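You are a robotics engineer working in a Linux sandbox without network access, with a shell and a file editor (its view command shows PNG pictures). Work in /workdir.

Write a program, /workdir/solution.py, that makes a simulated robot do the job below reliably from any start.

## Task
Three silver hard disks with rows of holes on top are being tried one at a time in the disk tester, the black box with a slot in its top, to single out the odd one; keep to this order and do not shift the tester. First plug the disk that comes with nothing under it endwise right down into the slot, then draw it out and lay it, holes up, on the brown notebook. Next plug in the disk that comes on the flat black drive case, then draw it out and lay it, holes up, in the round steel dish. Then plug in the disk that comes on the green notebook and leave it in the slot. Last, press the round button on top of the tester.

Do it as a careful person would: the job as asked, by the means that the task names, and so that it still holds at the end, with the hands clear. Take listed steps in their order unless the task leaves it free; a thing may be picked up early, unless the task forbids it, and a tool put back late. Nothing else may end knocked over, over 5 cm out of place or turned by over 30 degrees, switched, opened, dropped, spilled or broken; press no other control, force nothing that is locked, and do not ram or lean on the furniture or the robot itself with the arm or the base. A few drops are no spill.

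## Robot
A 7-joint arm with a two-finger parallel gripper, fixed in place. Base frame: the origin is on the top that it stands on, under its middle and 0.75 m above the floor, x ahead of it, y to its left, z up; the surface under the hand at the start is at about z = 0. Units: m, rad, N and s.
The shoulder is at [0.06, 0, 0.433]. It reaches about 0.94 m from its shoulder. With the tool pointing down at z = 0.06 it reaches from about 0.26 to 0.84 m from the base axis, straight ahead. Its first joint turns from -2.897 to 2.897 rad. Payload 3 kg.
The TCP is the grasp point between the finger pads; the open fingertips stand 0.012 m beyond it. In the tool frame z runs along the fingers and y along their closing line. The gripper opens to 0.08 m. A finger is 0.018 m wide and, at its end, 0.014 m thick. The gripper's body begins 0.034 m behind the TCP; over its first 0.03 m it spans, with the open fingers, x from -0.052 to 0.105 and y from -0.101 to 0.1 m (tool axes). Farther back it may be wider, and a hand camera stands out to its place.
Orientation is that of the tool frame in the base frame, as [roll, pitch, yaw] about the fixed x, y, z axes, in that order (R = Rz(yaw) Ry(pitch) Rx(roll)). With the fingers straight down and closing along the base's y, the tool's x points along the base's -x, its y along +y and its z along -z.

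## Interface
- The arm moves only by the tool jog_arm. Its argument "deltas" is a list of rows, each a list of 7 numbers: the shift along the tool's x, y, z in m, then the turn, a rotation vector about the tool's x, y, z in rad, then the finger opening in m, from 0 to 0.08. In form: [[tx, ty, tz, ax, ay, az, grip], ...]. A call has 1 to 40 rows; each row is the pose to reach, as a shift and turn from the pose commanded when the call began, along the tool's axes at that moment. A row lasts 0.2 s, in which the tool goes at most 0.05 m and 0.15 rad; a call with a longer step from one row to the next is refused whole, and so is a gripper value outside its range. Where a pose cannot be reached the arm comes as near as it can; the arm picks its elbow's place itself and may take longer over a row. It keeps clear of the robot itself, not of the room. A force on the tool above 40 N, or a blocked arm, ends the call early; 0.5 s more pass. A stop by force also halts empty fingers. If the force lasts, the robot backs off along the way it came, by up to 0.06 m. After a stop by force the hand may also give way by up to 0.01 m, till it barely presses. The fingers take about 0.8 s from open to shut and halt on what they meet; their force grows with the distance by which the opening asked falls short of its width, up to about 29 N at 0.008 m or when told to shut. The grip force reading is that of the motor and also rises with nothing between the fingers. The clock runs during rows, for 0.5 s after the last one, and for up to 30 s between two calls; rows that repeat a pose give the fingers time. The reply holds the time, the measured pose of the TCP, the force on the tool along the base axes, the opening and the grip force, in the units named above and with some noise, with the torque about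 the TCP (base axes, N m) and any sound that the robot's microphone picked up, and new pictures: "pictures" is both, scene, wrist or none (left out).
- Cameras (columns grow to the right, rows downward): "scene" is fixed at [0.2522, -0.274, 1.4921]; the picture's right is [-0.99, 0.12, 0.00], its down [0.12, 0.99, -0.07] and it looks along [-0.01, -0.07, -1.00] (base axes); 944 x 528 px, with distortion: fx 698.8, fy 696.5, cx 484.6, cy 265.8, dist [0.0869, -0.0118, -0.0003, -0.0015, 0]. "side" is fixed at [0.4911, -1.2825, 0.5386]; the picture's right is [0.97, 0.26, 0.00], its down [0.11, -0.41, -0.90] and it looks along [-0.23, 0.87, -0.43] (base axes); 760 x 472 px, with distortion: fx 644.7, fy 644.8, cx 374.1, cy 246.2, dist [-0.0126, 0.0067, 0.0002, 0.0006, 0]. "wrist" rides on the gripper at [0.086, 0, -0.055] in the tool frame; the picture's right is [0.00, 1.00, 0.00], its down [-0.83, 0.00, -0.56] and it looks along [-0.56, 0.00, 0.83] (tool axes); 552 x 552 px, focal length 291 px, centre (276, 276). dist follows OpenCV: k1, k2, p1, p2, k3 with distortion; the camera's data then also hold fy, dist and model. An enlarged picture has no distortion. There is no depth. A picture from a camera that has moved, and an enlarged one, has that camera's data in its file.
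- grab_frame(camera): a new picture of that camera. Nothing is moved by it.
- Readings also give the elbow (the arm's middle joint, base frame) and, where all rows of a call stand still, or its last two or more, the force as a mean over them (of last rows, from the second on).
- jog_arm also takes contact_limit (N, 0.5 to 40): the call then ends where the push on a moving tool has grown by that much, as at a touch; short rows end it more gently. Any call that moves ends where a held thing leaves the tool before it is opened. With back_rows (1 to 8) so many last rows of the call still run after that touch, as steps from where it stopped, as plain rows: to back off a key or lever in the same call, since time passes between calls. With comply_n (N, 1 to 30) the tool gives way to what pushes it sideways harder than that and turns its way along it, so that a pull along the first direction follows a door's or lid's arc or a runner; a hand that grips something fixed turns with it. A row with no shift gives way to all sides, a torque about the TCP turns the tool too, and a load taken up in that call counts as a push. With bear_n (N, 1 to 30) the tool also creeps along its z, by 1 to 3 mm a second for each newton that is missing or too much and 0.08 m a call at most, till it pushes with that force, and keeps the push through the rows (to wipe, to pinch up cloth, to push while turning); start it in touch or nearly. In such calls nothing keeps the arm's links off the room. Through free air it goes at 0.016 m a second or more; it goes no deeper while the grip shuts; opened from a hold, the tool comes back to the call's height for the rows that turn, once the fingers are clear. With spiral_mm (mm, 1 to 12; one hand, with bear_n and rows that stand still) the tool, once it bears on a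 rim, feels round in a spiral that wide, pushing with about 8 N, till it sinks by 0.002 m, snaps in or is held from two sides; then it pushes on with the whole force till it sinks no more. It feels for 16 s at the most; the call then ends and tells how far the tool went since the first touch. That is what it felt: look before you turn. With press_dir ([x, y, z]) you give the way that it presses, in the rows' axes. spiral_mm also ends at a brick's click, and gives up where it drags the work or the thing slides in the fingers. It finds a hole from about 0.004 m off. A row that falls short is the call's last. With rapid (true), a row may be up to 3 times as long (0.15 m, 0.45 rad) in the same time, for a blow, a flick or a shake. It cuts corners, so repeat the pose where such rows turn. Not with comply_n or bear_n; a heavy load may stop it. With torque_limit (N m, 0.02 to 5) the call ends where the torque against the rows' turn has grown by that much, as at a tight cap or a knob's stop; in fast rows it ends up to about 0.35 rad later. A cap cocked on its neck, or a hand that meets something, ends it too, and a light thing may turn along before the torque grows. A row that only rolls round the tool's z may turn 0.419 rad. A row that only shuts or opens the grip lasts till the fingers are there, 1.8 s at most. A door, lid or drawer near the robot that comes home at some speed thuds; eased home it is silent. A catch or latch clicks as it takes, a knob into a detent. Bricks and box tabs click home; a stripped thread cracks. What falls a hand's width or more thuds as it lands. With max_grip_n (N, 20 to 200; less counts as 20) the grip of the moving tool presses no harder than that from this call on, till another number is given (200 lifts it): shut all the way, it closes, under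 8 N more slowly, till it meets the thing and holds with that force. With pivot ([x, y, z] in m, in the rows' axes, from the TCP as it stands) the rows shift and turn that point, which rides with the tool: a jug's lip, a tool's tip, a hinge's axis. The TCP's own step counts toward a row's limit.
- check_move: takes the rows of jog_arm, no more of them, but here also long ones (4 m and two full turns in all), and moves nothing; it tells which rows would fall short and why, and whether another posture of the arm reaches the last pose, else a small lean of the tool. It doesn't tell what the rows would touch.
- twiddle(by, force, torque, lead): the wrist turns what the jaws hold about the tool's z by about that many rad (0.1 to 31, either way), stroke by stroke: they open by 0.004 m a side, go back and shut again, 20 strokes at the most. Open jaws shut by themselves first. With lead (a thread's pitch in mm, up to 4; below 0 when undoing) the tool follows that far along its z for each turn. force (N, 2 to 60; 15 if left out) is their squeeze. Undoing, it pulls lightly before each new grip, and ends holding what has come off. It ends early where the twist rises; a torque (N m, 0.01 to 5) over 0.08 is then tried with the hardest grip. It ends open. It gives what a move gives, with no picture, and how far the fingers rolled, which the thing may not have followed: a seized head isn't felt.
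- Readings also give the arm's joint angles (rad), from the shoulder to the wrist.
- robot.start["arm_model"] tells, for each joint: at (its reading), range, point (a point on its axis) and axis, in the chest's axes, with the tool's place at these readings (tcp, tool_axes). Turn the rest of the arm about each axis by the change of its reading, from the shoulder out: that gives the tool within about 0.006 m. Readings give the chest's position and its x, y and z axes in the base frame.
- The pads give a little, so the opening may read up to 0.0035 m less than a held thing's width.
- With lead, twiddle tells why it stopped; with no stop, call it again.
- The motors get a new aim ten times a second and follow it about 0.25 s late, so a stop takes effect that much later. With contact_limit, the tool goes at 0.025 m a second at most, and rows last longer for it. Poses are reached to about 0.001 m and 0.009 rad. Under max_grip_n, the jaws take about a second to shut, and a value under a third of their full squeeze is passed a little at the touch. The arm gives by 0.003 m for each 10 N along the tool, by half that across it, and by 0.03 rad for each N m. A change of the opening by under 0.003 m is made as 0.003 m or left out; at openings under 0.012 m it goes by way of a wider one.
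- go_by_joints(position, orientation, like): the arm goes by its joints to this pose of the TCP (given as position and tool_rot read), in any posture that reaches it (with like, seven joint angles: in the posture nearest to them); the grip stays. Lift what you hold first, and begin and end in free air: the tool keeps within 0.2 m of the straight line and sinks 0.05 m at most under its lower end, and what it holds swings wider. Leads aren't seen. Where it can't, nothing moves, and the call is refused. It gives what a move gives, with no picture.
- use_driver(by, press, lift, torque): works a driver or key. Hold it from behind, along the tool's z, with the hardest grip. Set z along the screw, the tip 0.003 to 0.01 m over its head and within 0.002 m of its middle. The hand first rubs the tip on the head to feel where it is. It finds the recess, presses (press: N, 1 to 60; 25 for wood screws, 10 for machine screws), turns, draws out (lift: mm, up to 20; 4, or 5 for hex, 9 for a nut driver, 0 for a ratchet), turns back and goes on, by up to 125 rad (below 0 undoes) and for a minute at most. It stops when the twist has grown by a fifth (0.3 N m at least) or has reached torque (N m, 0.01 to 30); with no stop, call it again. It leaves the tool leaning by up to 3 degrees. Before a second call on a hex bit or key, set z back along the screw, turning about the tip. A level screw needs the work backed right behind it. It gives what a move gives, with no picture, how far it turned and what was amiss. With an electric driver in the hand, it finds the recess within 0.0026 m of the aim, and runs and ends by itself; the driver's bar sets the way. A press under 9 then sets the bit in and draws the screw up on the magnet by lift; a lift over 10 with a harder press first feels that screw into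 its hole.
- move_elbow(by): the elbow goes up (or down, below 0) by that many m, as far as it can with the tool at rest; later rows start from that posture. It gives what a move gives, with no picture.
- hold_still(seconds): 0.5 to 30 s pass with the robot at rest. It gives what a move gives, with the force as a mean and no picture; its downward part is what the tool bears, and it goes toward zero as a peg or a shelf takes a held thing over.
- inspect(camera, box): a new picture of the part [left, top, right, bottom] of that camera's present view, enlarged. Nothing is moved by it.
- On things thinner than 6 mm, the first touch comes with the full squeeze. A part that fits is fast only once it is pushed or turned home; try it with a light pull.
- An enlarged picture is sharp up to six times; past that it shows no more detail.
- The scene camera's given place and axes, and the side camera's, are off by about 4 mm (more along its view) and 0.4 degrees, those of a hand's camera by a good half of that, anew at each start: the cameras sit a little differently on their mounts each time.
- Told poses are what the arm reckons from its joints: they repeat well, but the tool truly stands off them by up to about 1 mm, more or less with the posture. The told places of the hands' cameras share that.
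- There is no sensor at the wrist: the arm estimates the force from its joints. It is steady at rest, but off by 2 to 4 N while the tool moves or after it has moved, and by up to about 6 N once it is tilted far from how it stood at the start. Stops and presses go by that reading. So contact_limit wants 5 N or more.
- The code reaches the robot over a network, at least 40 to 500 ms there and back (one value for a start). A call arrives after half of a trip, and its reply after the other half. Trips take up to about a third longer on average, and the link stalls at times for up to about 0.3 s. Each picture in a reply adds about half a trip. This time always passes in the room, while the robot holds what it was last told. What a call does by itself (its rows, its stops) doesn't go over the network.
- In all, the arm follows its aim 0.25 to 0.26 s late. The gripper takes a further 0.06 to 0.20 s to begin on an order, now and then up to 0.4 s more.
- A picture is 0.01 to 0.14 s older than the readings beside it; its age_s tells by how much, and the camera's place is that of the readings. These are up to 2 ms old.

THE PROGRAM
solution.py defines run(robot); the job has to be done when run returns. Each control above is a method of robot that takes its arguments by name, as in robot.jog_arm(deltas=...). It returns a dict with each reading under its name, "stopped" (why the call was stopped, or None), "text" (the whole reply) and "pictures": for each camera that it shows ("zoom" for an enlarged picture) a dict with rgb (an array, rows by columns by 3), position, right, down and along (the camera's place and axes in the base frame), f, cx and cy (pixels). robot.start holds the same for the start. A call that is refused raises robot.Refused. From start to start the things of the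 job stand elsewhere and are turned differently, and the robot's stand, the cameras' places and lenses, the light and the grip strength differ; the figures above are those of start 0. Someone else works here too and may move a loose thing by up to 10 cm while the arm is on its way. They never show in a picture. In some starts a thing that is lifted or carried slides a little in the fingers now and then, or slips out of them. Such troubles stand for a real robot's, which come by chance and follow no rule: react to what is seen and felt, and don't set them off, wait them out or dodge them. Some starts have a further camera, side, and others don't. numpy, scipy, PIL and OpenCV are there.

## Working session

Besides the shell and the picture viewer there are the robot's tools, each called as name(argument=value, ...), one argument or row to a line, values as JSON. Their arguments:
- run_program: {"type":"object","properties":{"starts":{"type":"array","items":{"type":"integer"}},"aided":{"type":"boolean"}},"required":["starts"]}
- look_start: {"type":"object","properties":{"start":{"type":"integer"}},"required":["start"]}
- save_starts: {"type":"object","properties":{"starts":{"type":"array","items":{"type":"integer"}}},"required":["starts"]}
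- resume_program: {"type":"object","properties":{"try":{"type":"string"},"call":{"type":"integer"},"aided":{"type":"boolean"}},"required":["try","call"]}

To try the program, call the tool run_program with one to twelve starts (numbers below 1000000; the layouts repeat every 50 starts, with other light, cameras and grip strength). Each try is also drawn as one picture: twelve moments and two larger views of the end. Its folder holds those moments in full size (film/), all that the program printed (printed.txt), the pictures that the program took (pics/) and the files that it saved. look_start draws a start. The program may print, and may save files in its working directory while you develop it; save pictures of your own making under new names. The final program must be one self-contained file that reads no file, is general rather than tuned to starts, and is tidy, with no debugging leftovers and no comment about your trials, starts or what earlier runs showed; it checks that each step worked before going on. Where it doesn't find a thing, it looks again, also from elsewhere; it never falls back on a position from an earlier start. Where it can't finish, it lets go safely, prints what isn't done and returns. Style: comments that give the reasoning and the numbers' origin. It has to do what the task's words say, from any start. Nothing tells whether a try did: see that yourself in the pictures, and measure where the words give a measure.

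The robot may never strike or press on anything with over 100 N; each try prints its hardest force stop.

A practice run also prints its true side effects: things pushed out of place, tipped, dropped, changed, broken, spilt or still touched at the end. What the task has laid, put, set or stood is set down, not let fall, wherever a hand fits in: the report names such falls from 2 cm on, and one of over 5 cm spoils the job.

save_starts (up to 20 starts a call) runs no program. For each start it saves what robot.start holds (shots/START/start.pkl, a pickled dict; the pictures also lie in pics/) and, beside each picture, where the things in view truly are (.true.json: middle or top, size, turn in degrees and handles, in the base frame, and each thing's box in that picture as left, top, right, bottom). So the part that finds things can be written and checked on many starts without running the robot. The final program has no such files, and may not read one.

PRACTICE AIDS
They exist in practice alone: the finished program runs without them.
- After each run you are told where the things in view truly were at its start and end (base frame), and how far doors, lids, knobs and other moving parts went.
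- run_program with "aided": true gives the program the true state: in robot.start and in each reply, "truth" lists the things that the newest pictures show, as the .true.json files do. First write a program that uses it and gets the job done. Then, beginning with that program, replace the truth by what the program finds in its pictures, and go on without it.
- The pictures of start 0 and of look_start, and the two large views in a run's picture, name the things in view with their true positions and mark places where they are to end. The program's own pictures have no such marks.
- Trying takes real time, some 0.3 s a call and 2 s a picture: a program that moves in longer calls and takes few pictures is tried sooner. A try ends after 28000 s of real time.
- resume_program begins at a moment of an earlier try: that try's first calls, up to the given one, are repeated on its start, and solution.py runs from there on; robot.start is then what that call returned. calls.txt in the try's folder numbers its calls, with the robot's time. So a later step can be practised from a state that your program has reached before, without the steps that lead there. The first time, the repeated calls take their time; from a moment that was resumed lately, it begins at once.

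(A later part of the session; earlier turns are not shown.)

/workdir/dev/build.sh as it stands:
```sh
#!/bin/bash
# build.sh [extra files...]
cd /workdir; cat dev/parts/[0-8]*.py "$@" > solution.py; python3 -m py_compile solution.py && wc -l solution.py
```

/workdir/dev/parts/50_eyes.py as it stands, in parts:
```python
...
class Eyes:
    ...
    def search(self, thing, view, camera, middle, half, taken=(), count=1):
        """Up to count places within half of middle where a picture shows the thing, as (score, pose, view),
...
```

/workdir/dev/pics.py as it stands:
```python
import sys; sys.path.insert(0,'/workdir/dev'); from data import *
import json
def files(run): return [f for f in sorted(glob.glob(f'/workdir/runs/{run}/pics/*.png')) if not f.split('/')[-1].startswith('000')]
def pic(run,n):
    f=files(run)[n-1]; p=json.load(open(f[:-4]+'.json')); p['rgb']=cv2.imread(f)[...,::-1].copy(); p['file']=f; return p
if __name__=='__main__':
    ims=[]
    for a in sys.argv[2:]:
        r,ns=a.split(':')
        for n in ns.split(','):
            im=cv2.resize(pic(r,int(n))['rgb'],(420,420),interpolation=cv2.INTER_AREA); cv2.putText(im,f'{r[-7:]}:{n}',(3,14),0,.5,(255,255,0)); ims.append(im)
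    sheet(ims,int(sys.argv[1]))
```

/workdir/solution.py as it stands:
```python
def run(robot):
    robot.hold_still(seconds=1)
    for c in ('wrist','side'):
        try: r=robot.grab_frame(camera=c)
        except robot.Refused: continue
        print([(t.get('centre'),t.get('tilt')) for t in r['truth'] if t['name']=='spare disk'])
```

```bash
cd /workdir; (OMP_NUM_THREADS=1 timeout 560 python3 dev/mock.py plain 0 10 > /tmp/ma.txt 2>&1 &) ; OMP_NUM_THREADS=1 timeout 560 python3 dev/mock.py plain 10 20 > /tmp/mb.txt 2>&1; sleep 15; cat /tmp/ma.txt /tmp/mb.txt | cut -c1-220; sed -n 1,75p /tmp/mock/plain0.txt | grep -a -E "travel|put_aside|insert|grip" | sed -E 's/ +/ /g' | cut -c1-150
```

```text
0 {} [] calls 230 gap 13 33s The job is done. 
1 {} [] calls 217 gap 18 30s The job is done. 
2 {} [] calls 229 gap 18 32s The job is done. 
3 {} [] calls 235 gap 18 28s The job is done. 
4 {} [] calls 231 gap 18 33s The job is done. 
5 {} [] calls 226 gap 18 32s The job is done. 
6 {} [] calls 223 gap 18 30s The job is done. 
7 {} [] calls 225 gap 17 29s The job is done. 
8 {} [] calls 220 gap 18 31s The job is done. 
9 {} [] calls 231 gap 11 31s The job is done. 
10 {} [] calls 227 gap 18 33s The job is done. 
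11 {} [] calls 226 gap 18 28s The job is done. 
12 {} [] calls 219 gap 18 28s The job is done. 
13 {} [] calls 232 gap 18 29s The job is done. 
14 {} [] calls 238 gap 11 35s The job is done. 
15 {} [] calls 228 gap 18 32s The job is done. 
16 {} [] calls 225 gap 18 30s The job is done. 
17 {} [] calls 226 gap 18 31s The job is done. 
18 {} [] calls 222 gap 18 31s The job is done. 
19 {} [] calls 228 gap 18 33s The job is done. 
[ 2 3] travel [-100. -506. 96.] q [-1.9 0.4 -0. 2.7 1.2 0.7 0.1] gap 64 
[ 3 4] travel [ -81.6 -498.4 96. ] q [-1.8 0.5 -0. 2.5 0.5 0.8 0.1] gap 98 
[ 7 10] travel [-119.8 -460.2 95.4] q [-1.7 0.5 0.3 2.5 2.5 -0.2 -1.6] gap 67 
[ 9 14] travel [ -80.2 -460.2 95.4] q [-1.7 0.5 0.3 2.4 2.5 -0.2 -0. ] gap 102 
[ 11 16] travel [-118.4 -498.4 96. ] q [-2.6 0.5 0.6 2.8 2.2 0.4 -0.3] gap 40 
[ 14 21] travel [ 0. -103.4 155. ] q [-0.8 0.5 -0. 2.2 1.4 0.4 1. ] gap 66 
[ 14 21] grip [0]
[ 16 24] travel [-100. -506. 86.] q [-1.9 0.4 -0. 2.7 1.2 0.7 0.1] gap 63 
[ 21 32] put_aside
[ 26 39] travel [ -44.5 -189.5 142. ] q [-1.2 0.5 0. 2.3 1.2 1. -2.8] gap 73 carry Ymin -430 Xmax -26 zmax 146
[ 29 44] grip [1]
[ 34 51] travel [ -51.5 -177.4 150. ] q [-0.8 0.4 0. 2.4 -0.8 0.7 -0.6] gap 47 
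[ 39 58] insert
[ 44 66] travel [ 0. -83.4 155. ] q [-2. 1. 1. 2.2 -1.3 0.3 -3.3] gap 49 carry Ymin -153 Xmax 10 zmax 190
[ 54 81] grip [1]
[ 56 84] put_aside
[ 61 92] travel [ -52.6 -178.5 145. ] q [-0.8 0.4 0. 2.5 -1.3 0.5 -0.7] gap 89 carry Ymin -178 Xmax -53 zmax 181
[ 64 96] grip [0]
[ 69 104] travel [ -40.5 -185.5 147. ] q [-1.2 0.6 0. 2.1 0.8 1.2 -2.8] gap 79 
```

```bash
cd /workdir; dev/build.sh dev/hook.py
```

```text
1666 solution.py
```

run_program(
  starts=[4,1,9,10],
  aided=true,
)

```text
start 4: the program ran to its end; ended at 936 s after 666 calls; force stops 0; side effects: disk tester tipped; disk tester was pushed out of place; picture: runs/032_start4/film.png
truly, at the start (base frame, m): spare disk middle [0.279, -0.216, 0.005], turned 45.0 degrees; disk tester bay top [0.693, 0.057, 0.02], turned -45.0 degrees; brown notebook middle [0.29, -0.02, 0.004], turned 108.0 degrees; spare disk middle [0.386, -0.322, 0.021], turned 45.0 degrees; steel parts dish middle [0.815, -0.192, 0.021], turned 43.0 degrees; spare disk middle [0.506, -0.442, 0.012], turned 45.0 degrees; test button middle [0.695, 0.009, 0.055], slid to -0.0 (shut 0.0, open 0.002); external drive middle [0.389, -0.318, 0.008], turned -45.0 degrees; green notebook cover middle [0.503, -0.46, 0.007], turned to -0.0 degrees (shut 0.0, open 180.0); green notebook middle [0.502, -0.459, 0.003], turned -45.0 degrees; laptop battery middle [0.58, -0.268, 0.009], turned -40.0 degrees; brown notebook cover middle [0.29, -0.019, 0.008], turned to -0.0 degrees (shut 0.0, open 180.0)
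truly, at the end (base frame, m): spare disk middle [0.292, -0.019, 0.013], turned -162.0 degrees; disk tester bay top [0.695, -0.057, 0.055], turned -97.0 degrees; brown notebook middle [0.29, -0.02, 0.004], turned 108.0 degrees; spare disk middle [0.813, -0.193, 0.029], turned -1.0 degrees; steel parts dish middle [0.815, -0.191, 0.021], turned 43.0 degrees; spare disk middle [0.432, -0.135, 0.056], turned -71.0 degrees; external drive middle [0.389, -0.318, 0.008], turned -45.0 degrees; brown notebook cover middle [0.29, -0.019, 0.008], turned to -0.0 degrees (shut 0.0, open 180.0); laptop battery middle [0.58, -0.268, 0.009], turned -40.0 degrees; disk tester middle [0.688, -0.056, 0.045], turned -97.0 degrees; disk tester cord middle [0.643, 0.112, 0.069]; small white plug middle [0.435, 0.18, 0.004], turned 109.0 degrees; green notebook cover middle [0.503, -0.46, 0.007], turned to -0.0 degrees (shut 0.0, open 180.0); black power adapter middle [0.542, 0.189, 0.039], turned -45.0 degrees; green notebook middle [0.502, -0.459, 0.003], turned -45.0 degrees; black usb plug middle [0.388, 0.193, 0.004], turned -137.0 degrees
truly, parts that move: test button slides from 0 (shut) to 2 (open) mm: -0 at the start, -0 to -0 on the way, -0 at the end; green notebook cover turns from 0 (shut) to 180 (open) degrees: -0 at the start, -0 to -0 on the way, -0 at the end; brown notebook cover turns from 0 (shut) to 180 (open) degrees: -0 at the start, -0 to -0 on the way, -0 at the end; power strip switch turns from -12 (shut) to 12 (open) degrees: -12 at the start, -12 to -12 on the way, -12 at the end; top blue drawer tower drawer slides from 0 (shut) to 304 (open) mm: 0 at the start, 0 to 0 on the way, 0 at the end; speaker volume knob turns from 0 (shut) to 270 (open) degrees: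 0 at the start, 0 to 0 on the way, 0 at the end
Trouble: the disk slipped out of the fingers.
Trouble: the disk slipped out of the fingers.
Trouble: the disk slipped out of the fingers.
Trouble: the second disk is not seen in the fingers.
Trouble: the third disk is not borne where it should be.
Trouble: the tester is not where it was.
Trouble: the tester is not where it was.
Trouble: the third disk is not where it was.
Trouble: the tester is not where it was.
Trouble: the tester is not where it was.
Trouble: there is no room for the arm.
Trouble: there is no room for the arm.
Not done: plug in the third disk; see that the first disk is still on the notebook; see that the second disk is still in the dish; press the button.

start 1: the program ran to its end; ended at 807 s after 557 calls; force stops 0; side effects: disk tester was pushed out of place; picture: runs/032_start1/film.png
truly, at the start (base frame, m): spare disk middle [0.279, -0.216, 0.005], turned 45.0 degrees; disk tester bay top [0.693, 0.057, 0.02], turned -45.0 degrees; brown notebook middle [0.383, -0.063, 0.004], turned -12.0 degrees; spare disk middle [0.386, -0.322, 0.021], turned 45.0 degrees; steel parts dish middle [0.865, -0.07, 0.021], turned -32.0 degrees; spare disk middle [0.506, -0.442, 0.012], turned 45.0 degrees; test button middle [0.695, 0.009, 0.055], slid to -0.0 (shut 0.0, open 0.002); external drive middle [0.389, -0.318, 0.008], turned -45.0 degrees; brown notebook cover middle [0.384, -0.064, 0.008], turned to -0.0 degrees (shut 0.0, open 180.0); laptop battery middle [0.58, -0.268, 0.009], turned -40.0 degrees; green notebook cover middle [0.503, -0.46, 0.007], turned to -0.0 degrees (shut 0.0, open 180.0); green notebook middle [0.502, -0.459, 0.003], turned -45.0 degrees
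truly, at the end (base frame, m): spare disk middle [0.387, -0.061, 0.013], turned -104.0 degrees; disk tester bay top [0.715, -0.036, 0.02], turned -62.0 degrees; brown notebook middle [0.383, -0.064, 0.004], turned -12.0 degrees; spare disk middle [0.863, -0.072, 0.028], turned 30.0 degrees; steel parts dish middle [0.865, -0.07, 0.021], turned -32.0 degrees; spare disk middle [0.717, -0.037, 0.076], turned -149.0 degrees; test button middle [0.704, -0.082, 0.055], slid to -0.0 (shut 0.0, open 0.002); disk tester middle [0.706, -0.041, 0.028], turned -62.0 degrees; laptop battery middle [0.58, -0.268, 0.009], turned -40.0 degrees; disk tester cord middle [0.631, 0.121, 0.035]; brown notebook cover middle [0.384, -0.064, 0.008], turned to -0.0 degrees (shut 0.0, open 180.0); black power adapter middle [0.542, 0.189, 0.039], turned -45.0 degrees; external drive middle [0.389, -0.318, 0.008], turned -45.0 degrees; power strip middle [0.539, 0.185, 0.021], turned -45.0 degrees; small white plug middle [0.435, 0.18, 0.004], turned 109.0 degrees; power strip switch middle [0.603, 0.25, 0.045], turned to -12.0 degrees (shut -12.0, open 12.0)
truly, parts that move: test button slides from 0 (shut) to 2 (open) mm: -0 at the start, -0 to 1.1 on the way, -0 at the end; brown notebook cover turns from 0 (shut) to 180 (open) degrees: -0 at the start, -0 to -0 on the way, -0 at the end; green notebook cover turns from 0 (shut) to 180 (open) degrees: -0 at the start, -0 to -0 on the way, -0 at the end; speaker volume knob turns from 0 (shut) to 270 (open) degrees: 0 at the start, 0 to 0 on the way, 0 at the end; power strip switch turns from -12 (shut) to 12 (open) degrees: -12 at the start, -12 to -12 on the way, -12 at the end; top blue drawer tower drawer slides from 0 (shut) to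 304 (open) mm: 0 at the start, 0 to 0 on the way, 0 at the end
Trouble: the first disk is not seen in the fingers.
Trouble: the disk slipped out of the fingers.
Trouble: the disk slipped out of the fingers.
The job is done.

start 9: the program ran to its end; ended at 590 s after 356 calls; force stops 0; side effects: none; picture: runs/032_start9/film.png
truly, at the start (base frame, m): spare disk middle [0.209, -0.216, 0.005], turned 45.0 degrees; disk tester bay top [0.622, 0.057, 0.02], turned -45.0 degrees; brown notebook middle [0.296, -0.03, 0.004], turned -76.0 degrees; spare disk middle [0.315, -0.322, 0.021], turned 45.0 degrees; steel parts dish middle [0.586, -0.133, 0.021], turned 144.0 degrees; spare disk middle [0.435, -0.442, 0.012], turned 45.0 degrees; test button middle [0.624, 0.009, 0.055], slid to -0.0 (shut 0.0, open 0.002); speaker volume knob middle [0.377, 0.307, 0.222], turned to 0.0 degrees (shut 0.0, open 270.0); usb stick middle [0.516, 0.29, 0.328], turned 15.0 degrees; black power adapter middle [0.472, 0.189, 0.039], turned -45.0 degrees; pliers middle [0.486, 0.39, 0.331], turned 35.0 degrees; small white plug middle [0.364, 0.18, 0.004], turned 109.0 degrees; power strip middle [0.468, 0.185, 0.021], turned -45.0 degrees; black usb plug middle [0.317, 0.193, 0.004], turned -137.0 degrees; black micro plug middle [0.402, 0.241, 0.004], turned -137.0 degrees; power strip switch middle [0.533, 0.25, 0.045], turned to -12.0 degrees (shut -12.0, open 12.0)
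truly, at the end (base frame, m): spare disk middle [0.298, -0.029, 0.013], turned -166.0 degrees; disk tester bay top [0.622, 0.057, 0.02], turned -45.0 degrees; brown notebook middle [0.296, -0.03, 0.004], turned -76.0 degrees; spare disk middle [0.585, -0.136, 0.024], turned 60.0 degrees; steel parts dish middle [0.586, -0.133, 0.021], turned 144.0 degrees; spare disk middle [0.624, 0.057, 0.076], turned -132.0 degrees; test button middle [0.624, 0.01, 0.055], slid to -0.0 (shut 0.0, open 0.002); disk tester middle [0.615, 0.05, 0.028], turned -45.0 degrees; disk tester cord middle [0.549, 0.16, 0.031]; laptop battery middle [0.509, -0.268, 0.009], turned -40.0 degrees; black power adapter middle [0.472, 0.189, 0.039], turned -45.0 degrees; power strip middle [0.468, 0.185, 0.021], turned -45.0 degrees; brown notebook cover middle [0.296, -0.03, 0.008], turned to -0.0 degrees (shut 0.0, open 180.0); power strip switch middle [0.533, 0.25, 0.045], turned to -12.0 degrees (shut -12.0, open 12.0); small white plug middle [0.364, 0.18, 0.004], turned 109.0 degrees; black micro plug middle [0.402, 0.241, 0.004], turned -137.0 degrees
truly, parts that move: test button slides from 0 (shut) to 2 (open) mm: -0 at the start, -0 to 1 on the way, -0 at the end; speaker volume knob turns from 0 (shut) to 270 (open) degrees: 0 at the start, 0 to 0 on the way, 0 at the end; power strip switch turns from -12 (shut) to 12 (open) degrees: -12 at the start, -12 to -12 on the way, -12 at the end; brown notebook cover turns from 0 (shut) to 180 (open) degrees: -0 at the start, -0 to -0 on the way, -0 at the end; green notebook cover turns from 0 (shut) to 180 (open) degrees: -0 at the start, -0 to -0 on the way, -0 at the end
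Trouble: the second disk is not where it was.
Trouble: the second disk is not where it was.
The job is done.

start 10: the program ran to its end; ended at 491 s after 353 calls; force stops 0; side effects: none; picture: runs/032_start10/film.png
truly, at the start (base frame, m): spare disk middle [0.279, -0.216, 0.005], turned 45.0 degrees; disk tester bay top [0.693, 0.057, 0.02], turned -45.0 degrees; brown notebook middle [0.326, -0.012, 0.004], turned -89.0 degrees; spare disk middle [0.386, -0.322, 0.021], turned 45.0 degrees; steel parts dish middle [0.767, -0.227, 0.021], turned 111.0 degrees; spare disk middle [0.506, -0.442, 0.012], turned 45.0 degrees; test button middle [0.695, 0.009, 0.055], slid to -0.0 (shut 0.0, open 0.002); external drive middle [0.389, -0.318, 0.008], turned -45.0 degrees; green notebook cover middle [0.503, -0.46, 0.007], turned to -0.0 degrees (shut 0.0, open 180.0); green notebook middle [0.502, -0.459, 0.003], turned -45.0 degrees; laptop battery middle [0.58, -0.268, 0.009], turned -40.0 degrees; brown notebook cover middle [0.326, -0.012, 0.008], turned to -0.0 degrees (shut 0.0, open 180.0)
truly, at the end (base frame, m): spare disk middle [0.329, -0.012, 0.013], turned -179.0 degrees; disk tester bay top [0.693, 0.057, 0.02], turned -45.0 degrees; brown notebook middle [0.326, -0.011, 0.004], turned -89.0 degrees; spare disk middle [0.764, -0.227, 0.026], turned 0.0 degrees; steel parts dish middle [0.766, -0.228, 0.021], turned 113.0 degrees; spare disk middle [0.693, 0.057, 0.076], turned -132.0 degrees; test button middle [0.695, 0.01, 0.055], slid to -0.0 (shut 0.0, open 0.002); disk tester middle [0.686, 0.05, 0.028], turned -45.0 degrees; disk tester cord middle [0.619, 0.16, 0.031]; laptop battery middle [0.58, -0.268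, 0.009], turned -40.0 degrees; black power adapter middle [0.542, 0.189, 0.039], turned -45.0 degrees; power strip middle [0.539, 0.185, 0.021], turned -45.0 degrees; power strip switch middle [0.603, 0.25, 0.045], turned to -12.0 degrees (shut -12.0, open 12.0); small white plug middle [0.435, 0.18, 0.004], turned 109.0 degrees; brown notebook cover middle [0.326, -0.012, 0.008], turned to -0.0 degrees (shut 0.0, open 180.0); black micro plug middle [0.472, 0.241, 0.004], turned -137.0 degrees
truly, parts that move: test button slides from 0 (shut) to 2 (open) mm: -0 at the start, -0 to 1.1 on the way, -0 at the end; green notebook cover turns from 0 (shut) to 180 (open) degrees: -0 at the start, -0 to -0 on the way, -0 at the end; brown notebook cover turns from 0 (shut) to 180 (open) degrees: -0 at the start, -0 to -0 on the way, -0 at the end; speaker volume knob turns from 0 (shut) to 270 (open) degrees: 0 at the start, 0 to 0 on the way, 0 at the end; power strip switch turns from -12 (shut) to 12 (open) degrees: -12 at the start, -12 to -12 on the way, -12 at the end; top blue drawer tower drawer slides from 0 (shut) to 304 (open) mm: 0 at the start, 0 to 0 on the way, 0 at the end
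Trouble: the disk slipped out of the fingers.
The job is done.
```

```bash
cd /workdir; for s in 1 4; do echo == $s; grep -a -n -E "sight the tester.*moved ([0-9]{2,})|TROUBLE|>>" runs/032_start$s/log.txt | sed -E 's/ +/ /g' | cut -c1-170 | head -14; done; grep -a -B16 -m1 "TROUBLE" runs/032_start1/log.txt | sed -E 's/ +/ /g' | cut -c1-170; echo; grep -a -B5 -A5 "TROUBLE" runs/032_start9/log.txt | sed -E 's/ +/ /g' | cut -c1-200
```

```text
== 1
74:[124 144] TROUBLE in look : the first disk is not seen in the fingers pic 53 scores [0.43, 0.25]
79:[127 148] TROUBLE in look : the first disk is not seen in the fingers pic 54 scores [0.43, 0.25, 0.43, 0.25]
130:[193 243] >> jog_arm stopped in row 4: the held thing left the tool; the commanded pose is now the measured one []
131:[193 243] TROUBLE in pick : the disk slipped out of the fingers pic 72 scores []
134:[196 245] TROUBLE in sight : the second disk is not where it was pic 73 scores []
181:[292 405] >> jog_arm stopped in row 4: the held thing left the tool; the commanded pose is now the measured one []
182:[292 405] TROUBLE in pick : the disk slipped out of the fingers pic 117 scores []
185:[295 408] TROUBLE in sight : the second disk is not where it was pic 118 scores []
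238:[396 579] sight the tester pic 164 moved 109.7 at [ 80.3 -48.7 1.4] err [ 0.3 0.6 -0.6]
337:[553 802] >> jog_arm stopped in row 7: the force on the tool changed by as much as was asked; the commanded pose now lies on the row's line, as far along as the tool 
== 4
23:[ 30 32] sight the tester pic 16 0.86 moved 12.5 at [ -5.8 -10.8 1.1] err [-0.5 -1.7 -0.9]
117:[164 217] >> jog_arm stopped in row 5: the held thing left the tool; the commanded pose is now the measured one []
118:[164 217] TROUBLE in pick : the disk slipped out of the fingers pic 51 scores []
132:[182 241] >> go_by_joints the held thing left the tool; the commanded pose is now the measured one []
133:[182 241] TROUBLE in travel : the disk slipped out of the fingers pic 56 scores []
170:[233 322] >> jog_arm stopped in row 5: the held thing left the tool; the commanded pose is now the measured one []
171:[233 322] TROUBLE in pick : the disk slipped out of the fingers pic 68 scores []
174:[236 325] TROUBLE in sight : the second disk is not where it was pic 69 scores []
205:[280 386] TROUBLE in look : the second disk is not seen in the fingers pic 81 scores [0.59, 0.57]
208:[286 397] >> go_by_joints the held thing left the tool; the commanded pose is now the measured one []
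209:[286 397] TROUBLE in travel : the disk slipped out of the fingers pic 81 scores [0.59, 0.57]
252:[341 469] TROUBLE in set_down : the third disk is not borne where it should be pic 97 scores []
274:[370 511] TROUBLE in sight : the tester is not where it was pic 104 scores []
285:[386 537] TROUBLE in sight : the tester is not where it was pic 107 scores []
[ 97 109] look pic 48 0.84 in hand [-1.1 0.3 2.1] [-0.4 0.4 0.4] err [-0.4 -0. -1.9] tilt 89.7/90
[ 97 109] sight the tester pic 48 0.85 moved 0.3 at [-0.8 1.2 0. ] err [ 0.6 0.2 -2. ]
[101 117] lower True left 6.0 F 2.5
[109 125] bear z 100.3 F 4.7 free -1.4 click False
[110 125] look pic 49 0.89 in hand [-0.9 0.4 2.1] [-0.6 0.1 0.1] err [ 0.2 -0.4 -1.9] tilt 89.7/90
[112 127] sight the first disk pic 50 0.88 moved 0.9 at [ 1. 6.6 71. ] err [ 0.1 -0.8 -2. ] tilt 90.0/90
[112 127] proud -0.0
[112 127] lay the first disk the brown notebook
[112 127] lies_on False 337.4 z 51.0 lean 90.0
[112 127] pick the first disk
[112 127] grip [1]
[113 127] sight the first disk pic 51 0.88 moved 0.2 at [ 1. 6.6 70.9] err [ 0.2 -0.8 -2.1] tilt 90.0/90
[116 132] look pic 52 0.67 in hand [-0.3 0.1 5.4] [ 0.1 -0.8 0.3] err [ 1.1 -0.1 23.6] tilt 91.0/93 <<<
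[116 132] put_aside
[123 144] travel [ 125.4 -157.2 152. ] q [-0.2 0.6 -0. 2. -1. 0.5 -1.1] gap 69 carry Ymin -158 Xmax 129 zmax 192
[123 144] set_down
[124 144] TROUBLE in look : the first disk is not seen in the fingers pic 53 scores [0.43, 0.25]

[167 261] search the second disk wrist pic 49 [0.68, 0.84, 0.0, 0.8] -> [(0.8, [338.0, -36.0, 62.0], 'err [43.7 -6.7 43.1] tilt 13.7/0 <<<')]
[167 261] sight the second disk pic 49 moved 225.9 at [-134.6 -268.1 63.9] err [43.7 -6.7 43.1] tilt 13.7/0 <<<
[167 261] grip [0]
[168 265] travel [-130. -240.4 133.7] q [ 0.1 0.4 -0. 2.4 -0.3 1.1 0.1] gap 34 
[169 265] search the second disk wrist pic 50 [0.24, 0.91, 0.0, 0.52, 0.52, 0.5, 0.63, 0.45, 0.33, 0.3, 0.35, 0.52, 0.52, 0.5] -> []
[169 265] TROUBLE in sight : the second disk is not where it was pic 50 scores []
[169 265] recover
[172 270] search the second disk wrist pic 51 [0.0, 0.72, 0.54, 0.52, 0.62, 0.53, 0.47, 0.47, 0.51, 0.45, 0.45, 0.72, 0.54, 0.54] -> [(0.72, [311.0, -26.0, 82.0], 'err [ 8. 3.1 64.4] tilt 13.1/0 <<<')
[172 270] sight the second disk pic 51 moved 192.1 at [-160.7 -279.8 84.3] err [ 8. 3.1 64.4] tilt 13.1/0 <<<
[172 270] plug the second disk
[172 270] pick the second disk
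[172 270] grip [9]
[173 277] travel [-132. -265.9 159.9] q [-0.1 0.2 0. 2.6 -0.1 1. -0.4] gap 128 
[174 277] search the second disk wrist pic 52 [0.0, 0.54, 0.55, 0.54, 0.46, 0.32, 0.39, 0.32, 0.36, 0.31, 0.29, 0.54, 0.65, 0.54] -> []
[174 277] TROUBLE in sight : the second disk is not where it was pic 52 scores []
[174 277] recover
[177 282] search the second disk wrist pic 53 [0.0, 0.63, 0.52, 0.51, 0.55, 0.61, 0.54, 0.47, 0.54, 0.44, 0.46, 0.68, 0.55, 0.57] -> []
[177 282] TROUBLE in sight : the second disk is not where it was pic 53 scores []
[177 282] find the second disk
[178 287] travel [-142.6 -261.2 167.6] q [-0.1 0.2 -0. 2.7 -0. 0.9 -0. ] gap 124 
[179 287] search the second disk wrist pic 54 [0.0, 0.63, 0.62, 0.58, 0.5, 0.48, 0.47, 0.47, 0.47, 0.52, 0.44, 0.65, 0.65, 0.58] -> []
[181 294] travel [ -69.3 -370.2 144.1] q [-0.9 0.7 -0. 2.2 0.6 1.6 0.1] gap 79 
[182 294] search the second disk wrist pic 55 [0.5, 0.48, 0.45, 0.45, 0.4, 0.41, 0.4, 0.43, 0.54, 0.44, 0.46, 0.53, 0.56, 0.47] -> []
```

```bash
cd /workdir; grep -a -B8 -m1 "search the second disk wrist pic 49" runs/032_start9/log.txt | sed -E 's/ +/ /g' | cut -c1-170; sed -n '195,209p;236,253p' runs/032_start4/log.txt | sed -E 's/ +/ /g' | cut -c1-150; python3 dev/pics.py 3 032_start1:51,52,53 032_start9:49,51 032_start4:81
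```

```text
[155 242] set_down
[156 242] look pic 47 0.94 in hand [-1.3 -0.7 0.4] [ 0.3 0.2 -0.5] err [1.4 0.9 0.5] tilt 89.9/90
[157 246] lower False left -0.7 F -3.3
[159 249] lower True left 7.9 F -1.8
[160 249] look pic 48 0.95 in hand [-1.6 -0.6 0.1] [ 0. 0. -0.1] err [0.9 1.8 0.4] tilt 90.5/90
[161 251] pick the second disk
[161 251] grip [1]
[166 261] travel [ -72.2 -156.7 151.9] q [ 0.1 0.3 -0. 2.5 -0.8 0.7 -0.5] gap 29 
[167 261] search the second disk wrist pic 49 [0.68, 0.84, 0.0, 0.8] -> [(0.8, [338.0, -36.0, 62.0], 'err [43.7 -6.7 43.1] tilt 13.7/0 <<<')]
[265 370] lower True left 6.2 F 2.8
[273 379] bear z 98.8 F 5.9 free 1.3 click False
[274 379] look pic 78 0.90 in hand [-0.6 0.4 0.4] [ 0. -0.6 -0.2] err [-0.8 -2.4 -1.8] tilt 90.5/91
[276 381] sight the second disk pic 79 0.88 moved 1.8 at [ 1.9 4.6 69.6] err [-0.4 -2.3 -2.3] tilt 90.0/90
[276 381] proud -0.3
[276 381] lay the second disk the dish
[276 381] lies_on False 277.9 z 36.7 lean 90.0
[276 381] pick the second disk
[276 381] grip [1]
[277 381] sight the second disk pic 80 0.88 moved 0.3 at [ 1.8 4.7 69.7] err [-0.4 -2.2 -2.2] tilt 90.0/90
[280 386] TROUBLE in look : the second disk is not seen in the fingers pic 81 scores [0.59, 0.57]
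[280 386] recover
[280 386] put_aside
[286 397] >> go_by_joints the held thing left the tool; the commanded pose is now the measured one []
[286 397] TROUBLE in travel : the disk slipped out of the fingers pic 81 scores [0.59, 0.57]
[319 440] lies_on True 3.2 z 1.4 lean 0.0
[319 440] plug the third disk
[319 440] pick the third disk
[319 440] grip [0]
[321 444] travel [ 218.2 -508.7 93.4] q [-0.9 0.9 -0. 1.7 0.9 0.9 0.8] gap 95 
[322 444] sight the third disk pic 92 0.94 moved 2.0 at [ 217.4 -481.6 17.2] err [-1.9 -1.2 -0.7] tilt 0.0/0
[324 446] sight the third disk pic 93 0.96 moved 0.7 at [ 217.8 -481.1 17.5] err [-1.3 -1.1 -0.4] tilt 0.0/0
[327 450] lower False left -0.0 F 3.5
[328 450] sight the third disk pic 94 0.98 moved 0.4 at [ 217.9 -480.9 17.2] err [-1.1 -1.1 -0.7] tilt 0.0/0
[331 453] look pic 95 0.93 in hand [0.2 0.3 0.4] [ 0.1 -0.2 -0.2] err [-1. -1.4 -0.3] tilt 0.1/0
[331 453] put_aside
[337 465] travel [ -20. -185.3 142.9] q [-0.4 0.7 -0. 2. 0.7 1.3 -2.7] gap 75 carry Ymin -402 Xmax 201 zmax 155
[337 465] set_down
[338 465] look pic 96 0.94 in hand [0.8 0.3 0.4] [ 0.3 -0.1 0. ] err [-0.4 0.2 1. ] tilt 89.8/90
[340 469] lower True left 15.8 F 5.9
[341 469] look pic 97 0.95 in hand [1.1 0.5 0.1] [ 0.4 -0.1 0.1] err [-0.2 -0.2 0.8] tilt 90.1/90
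[341 469] TROUBLE in set_down : the third disk is not borne where it should be pic 97 scores []
[341 469] recover
```

View /tmp/m.png

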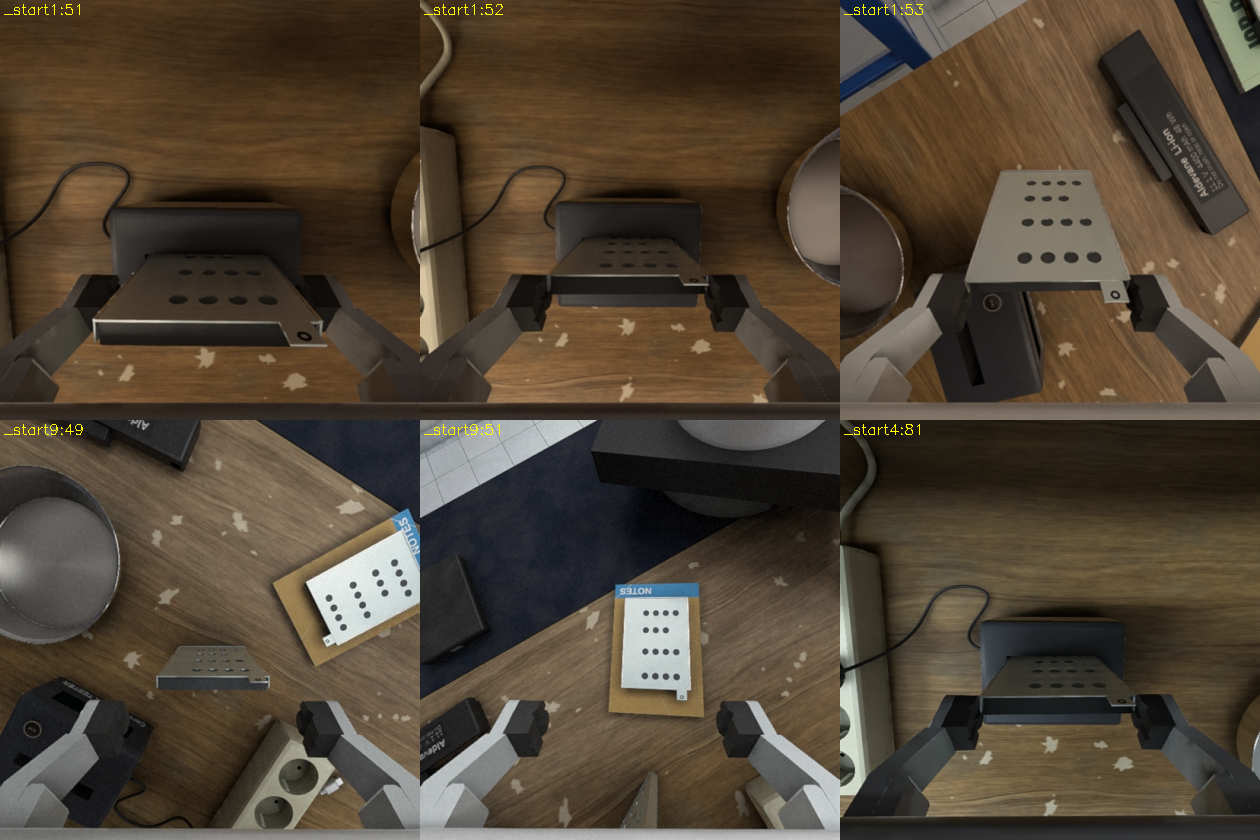

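```bash
cd /workdir; python3 - <<'E'
import glob,re,numpy as np
sc=[]
for f in sorted(glob.glob('runs/0[23]*/log.txt')):
    for l in open(f,errors='ignore'):
        m=re.search(r'look pic (\d+) ([\d.]+)( max ([\d.]+) n\d+)? in hand \[([^]]*)\] \[([^]]*)\](.*)',l)
        if m:
            t=np.array(m[5].split(),float); r=np.array(m[6].split(),float); s=float(m[4] or m[2]); sc.append(s)
            if (np.abs(t).max()>3.5 or np.abs(r).max()>3 or s<.78) and np.abs(r).max()<25: print(f[5:-8],m[1],s,t,r,re.sub(' +',' ',m[7]))
print(len(sc),np.percentile(sc,[0,1,5,25,50]))
E
```

```text
021_start4 18 0.98 [0.2 0.2 1.3] [-0.  -3.3 -0.1]  err [-0.4 -0.9 -0.3] tilt 3.4/4
021_start4 19 0.94 [-0.1 -0.4  2.9] [-0.3 -3.3 -0.4]  err [-0.4 -1.5 -0.7] tilt 90.1/90
021_start4 20 0.96 [-0.1 -0.1  2.5] [-0.4 -3.6 -0.4]  err [ 0.3 -2.1 -0.3] tilt 90.0/90
021_start4 45 0.95 [1.3 0.1 3. ] [-0.  -3.5 -0.2]  err [-0.3 -1.5 -0. ] tilt 94.0/94
021_start4 46 0.95 [ 0.8 -0.1  3.4] [-0.1 -3.6 -0.3]  err [ 0.1 -2.1 -0.2] tilt 89.8/90
022_start4 29 0.97 [-0.1  0.6  1.8] [ 0.3 -3.9 -0.3]  err [-1. -1.1 0.6] tilt 93.7/94
022_start4 30 0.96 [-0.3  0.5  2.3] [ 0.3 -4.  -0.3]  err [-1.9 -1.5 0.3] tilt 89.9/90
022_start4 40 0.91 [-5.4  0.2  9.6] [-0.1  0.1  0.1]  err [-0.1 -1.7 -1.3] tilt 90.6/91
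022_start4 41 0.88 [-5.3  0.4  9.6] [-0.1  0.1  0.1]  err [-1. -1. -1.2] tilt 90.0/90
022_start4 42 0.82 [-5.3  0.6  9.7] [-0.3  0.   0. ]  err [-1.3 -1.2 -1.5] tilt 90.1/90
022_start4 55 0.96 [0.9 0.6 4.2] [ 0.1 -5.7 -0.4]  err [-1.2 -1. -0.1] tilt 95.9/96
022_start4 56 0.96 [0.8 0.6 3.6] [-0.1 -5.6 -0.5]  err [-1.6 -1.2 0.2] tilt 90.1/90
022_start4 73 0.95 [1.4 0.7 0.2] [-0.  -3.3 -0.1]  err [-0.6 -0.7 -1.3] tilt 3.5/4
022_start4 74 0.96 [1.3 0.6 0. ] [ 0.1 -3.2 -0. ]  err [-0.5 -1.6 -0.7] tilt 0.3/0
022_start4 75 0.96 [ 1.4  0.5 -0. ] [ 0.1 -3.2  0. ]  err [-0.5 -1.5 -0.6] tilt 0.2/0
022_start5 63 0.92 [-3.8  0.1  2.1] [-0.3  0.7  0.1]  err [-1.1 -1.7 -2.4] tilt 89.6/90
022_start8 47 0.95 [ 7.1 -0.7  6.3] [-0.1  0.4  0.5]  err [-0.6 1. 1.3] tilt 90.0/90
023_start6 45 0.85 [-0.5 -0.1  3.7] [-0.1  0.7 -0.1]  err [ 0.5 -0.4 -3.4] tilt 89.5/90
023_start8 56 0.97 [0.7 0.7 0.9] [ 0.2 -4.8 -0. ]  err [ 1.1 1.1 -1.4] tilt 5.2/5
023_start8 57 0.97 [0.7 0.8 1.4] [ 0.  -4.7  0. ]  err [ 0.3 1.7 -1.6] tilt 0.2/0
023_start8 58 0.97 [0.6 0.4 0.7] [-0.  -4.8  0. ]  err [ 0.6 1.1 -0.4] tilt 0.3/0
023_start8 71 0.87 [-0.8  0.1  3.6] [0.1 0.6 0.4]  err [-0.3 0.4 -3.2] tilt 89.8/90
025_start10 51 0.76 [-2.8  0.6  3.5] [0.7 1.3 0.1]  err [-3.6 -1.3 0.2] tilt 91.4/90
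025_start10 52 0.75 [-3.1  0.4  3.8] [0.7 1.8 0.1]  err [-3.8 -1. 0.7] tilt 90.6/89
025_start10 57 0.88 [-4.2  0.1  1.4] [ 0.4  0.5 -0.4]  err [-2.6 -1.1 -2.6] tilt 90.0/90
025_start10 58 0.88 [-4.3  0.   1.7] [ 0.3  0.6 -0.1]  err [-2.2 -0.8 -3.9] tilt 89.5/90
025_start10 59 0.88 [-4.  -0.1  1.1] [ 0.1  0.2 -0.4]  err [-1.9 -1.6 -2.7] tilt 90.1/90
025_start10 62 0.87 [-4.9 -0.1  1.9] [ 0.5  0.7 -0.1]  err [-2. -1.7 -3.2] tilt 89.7/90
025_start10 63 0.83 [-3.9  0.4  1.6] [ 0.4  0.6 -0.1]  err [-2. 0. -2.9] tilt 90.0/90
025_start10 64 0.84 [-4.9  0.5  1.9] [ 0.3  0.8 -0.6]  err [-2.2 -0.5 -3.6] tilt 89.7/90
025_start10 68 0.95 [21.4 -0.2 14.4] [-0.2 -0.2 -0.3]  err [-3.3 -0.7 -0.1] tilt 89.9/90
025_start10 69 0.95 [21.2  0.2 14.3] [ 0.   0.3 -0.1]  err [-3.4 -0.9 0.2] tilt 89.4/90
025_start10 70 0.94 [21.5  0.1 14.3] [ 0.1 -0.4 -0.1]  err [-2.9 -0.5 0.3] tilt 90.7/91
025_start10 76 0.95 [ 1.3 -0.8  0.1] [ 0.2 -4.   0. ]  err [-0.6 -0.7 -1.8] tilt 4.0/5
025_start10 77 0.97 [ 1.5 -0.8 -0.2] [ 0.1 -4.3 -0.1]  err [-0.5 -1.2 -1.9] tilt 0.2/0
025_start9 91 0.97 [0.7 0.4 4.4] [-0.3 -4.5  0.6]  err [ 0.4 0.4 -0.9] tilt 4.9/5
027_start6 9 0.76 [-3.  -0.1  3.3] [-0.4  0.5  0.3]  err [-0.2 -1. -4.6] tilt 89.3/90 <<<
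032_start1 41 0.95 [-2.7 -1.1  1.6] [ 0.4 -3.6  0.1]  err [ 0.3 0.9 -0.6] tilt 94.0/94
032_start1 42 0.94 [-1.9 -0.8  1.6] [ 0.7 -3.8  0.3]  err [ 0.3 1.2 -0.7] tilt 90.6/91
032_start1 52 0.67 [-0.3  0.1  5.4] [ 0.1 -0.8  0.3]  err [ 1.1 -0.1 23.6] tilt 91.0/93 <<<
032_start1 60 0.97 [-3.9 -0.7  2.7] [-0.7  0.3 -0.4]  err [ 0.3 -0.4 -1.4] tilt 0.5/0
032_start1 61 0.97 [-3.9 -0.9  2.9] [-0.7  0.3 -0.2]  err [-0.3 0.1 -1. ] tilt 0.2/1
032_start1 62 0.97 [-3.7 -1.2  3. ] [-1.3  0.7 -0.5]  err [ 0.2 -0. -1.3] tilt 0.4/0
032_start1 67 0.97 [-0.8  0.8  0.4] [-0.2 -3.3 -0. ]  err [ 0. 0.4 -1.2] tilt 3.5/4
032_start1 68 0.94 [ 4.1 -1.1  6.2] [ 0.3 -4.1  0.2]  err [-0.1 1. -0.9] tilt 90.7/91
032_start1 69 0.94 [ 4.4 -0.9  6.3] [ 0.3 -4.2  0.4]  err [-0.3 1.2 -0.9] tilt 90.0/90
032_start1 186 0.95 [ 1.4 -0.8  1.9] [ 0.2 -3.8  0.3]  err [ 0.1 1.2 -1.4] tilt 93.6/94
032_start1 187 0.93 [ 0.7 -0.8  2.4] [ 0.3 -3.7  0.5]  err [-0.3 0.9 -0.8] tilt 89.9/90
032_start10 39 0.86 [-3.7 -0.1  2.8] [ 0.1 -0.1  0. ]  err [-2.2 -1. -3.8] tilt 90.1/90
032_start10 60 0.84 [-3.9 -0.1  2.2] [-0.4  0.8  0. ]  err [-2.3 -1.2 -4. ] tilt 90.0/90
032_start10 61 0.8 [-3.7 -0.1  2. ] [-0.4  0.4 -0.1]  err [-2.4 -1.7 -3.4] tilt 90.2/90
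032_start10 67 0.77 [-1.7  0.5  2.2] [-0.1 -0.1 -0. ]  err [-1.2 0.5 -2.7] tilt 89.6/90
032_start10 85 0.93 [2.  0.6 3.6] [  0.2 -10.2   0.1]  err [-0.6 1.4 0. ] tilt 100.2/100
032_start10 86 0.92 [1.8 0.5 3.6] [ -0.  -10.4  -0. ]  err [-1.1 2. -0.1] tilt 90.3/90
032_start10 91 0.88 [-4.4  0.   1.8] [ 0.1  0.6 -0.4]  err [-1.6 -1.8 -3.2] tilt 90.2/91
032_start10 92 0.84 [-4.  -0.3  2.1] [ 0.2  0.6 -0.4]  err [-2.2 -0.8 -2.9] tilt 90.3/91
032_start10 93 0.9 [-4.1  0.3  1.8] [-0.1  0.4 -0.8]  err [-1.5 -1.6 -3.3] tilt 90.4/91
032_start4 40 0.96 [-0.5 -0.9  1.3] [-0.2 -4.1 -0.5]  err [ 0.3 -0.8 -1. ] tilt 4.3/5
032_start4 41 0.97 [-0.3 -0.6  1.1] [-0.4 -3.9 -0.4]  err [ 0.6 -0.9 -0.7] tilt 0.2/0
032_start4 147 0.83 [-11.5  -0.7  14.6] [-0.1  0.  -0.3]  err [ 0.1 -1. -0.4] tilt 89.8/90
032_start4 194 0.87 [-6.8 -0.5  9.4] [-0.5  0.1 -0.5]  err [-0.6 -1.5 -1. ] tilt 90.1/90
032_start9 28 0.88 [-0.5 -0.2  3.7] [-0.2  0.2  0. ]  err [-0.8 0.2 -1.9] tilt 90.3/91
032_start9 32 0.92 [-1.2 -0.1  3.6] [-0.3  0.3  0. ]  err [-0.5 0.4 -2.4] tilt 89.6/90
814 [0.67 0.79 0.82 0.88 0.93]
```

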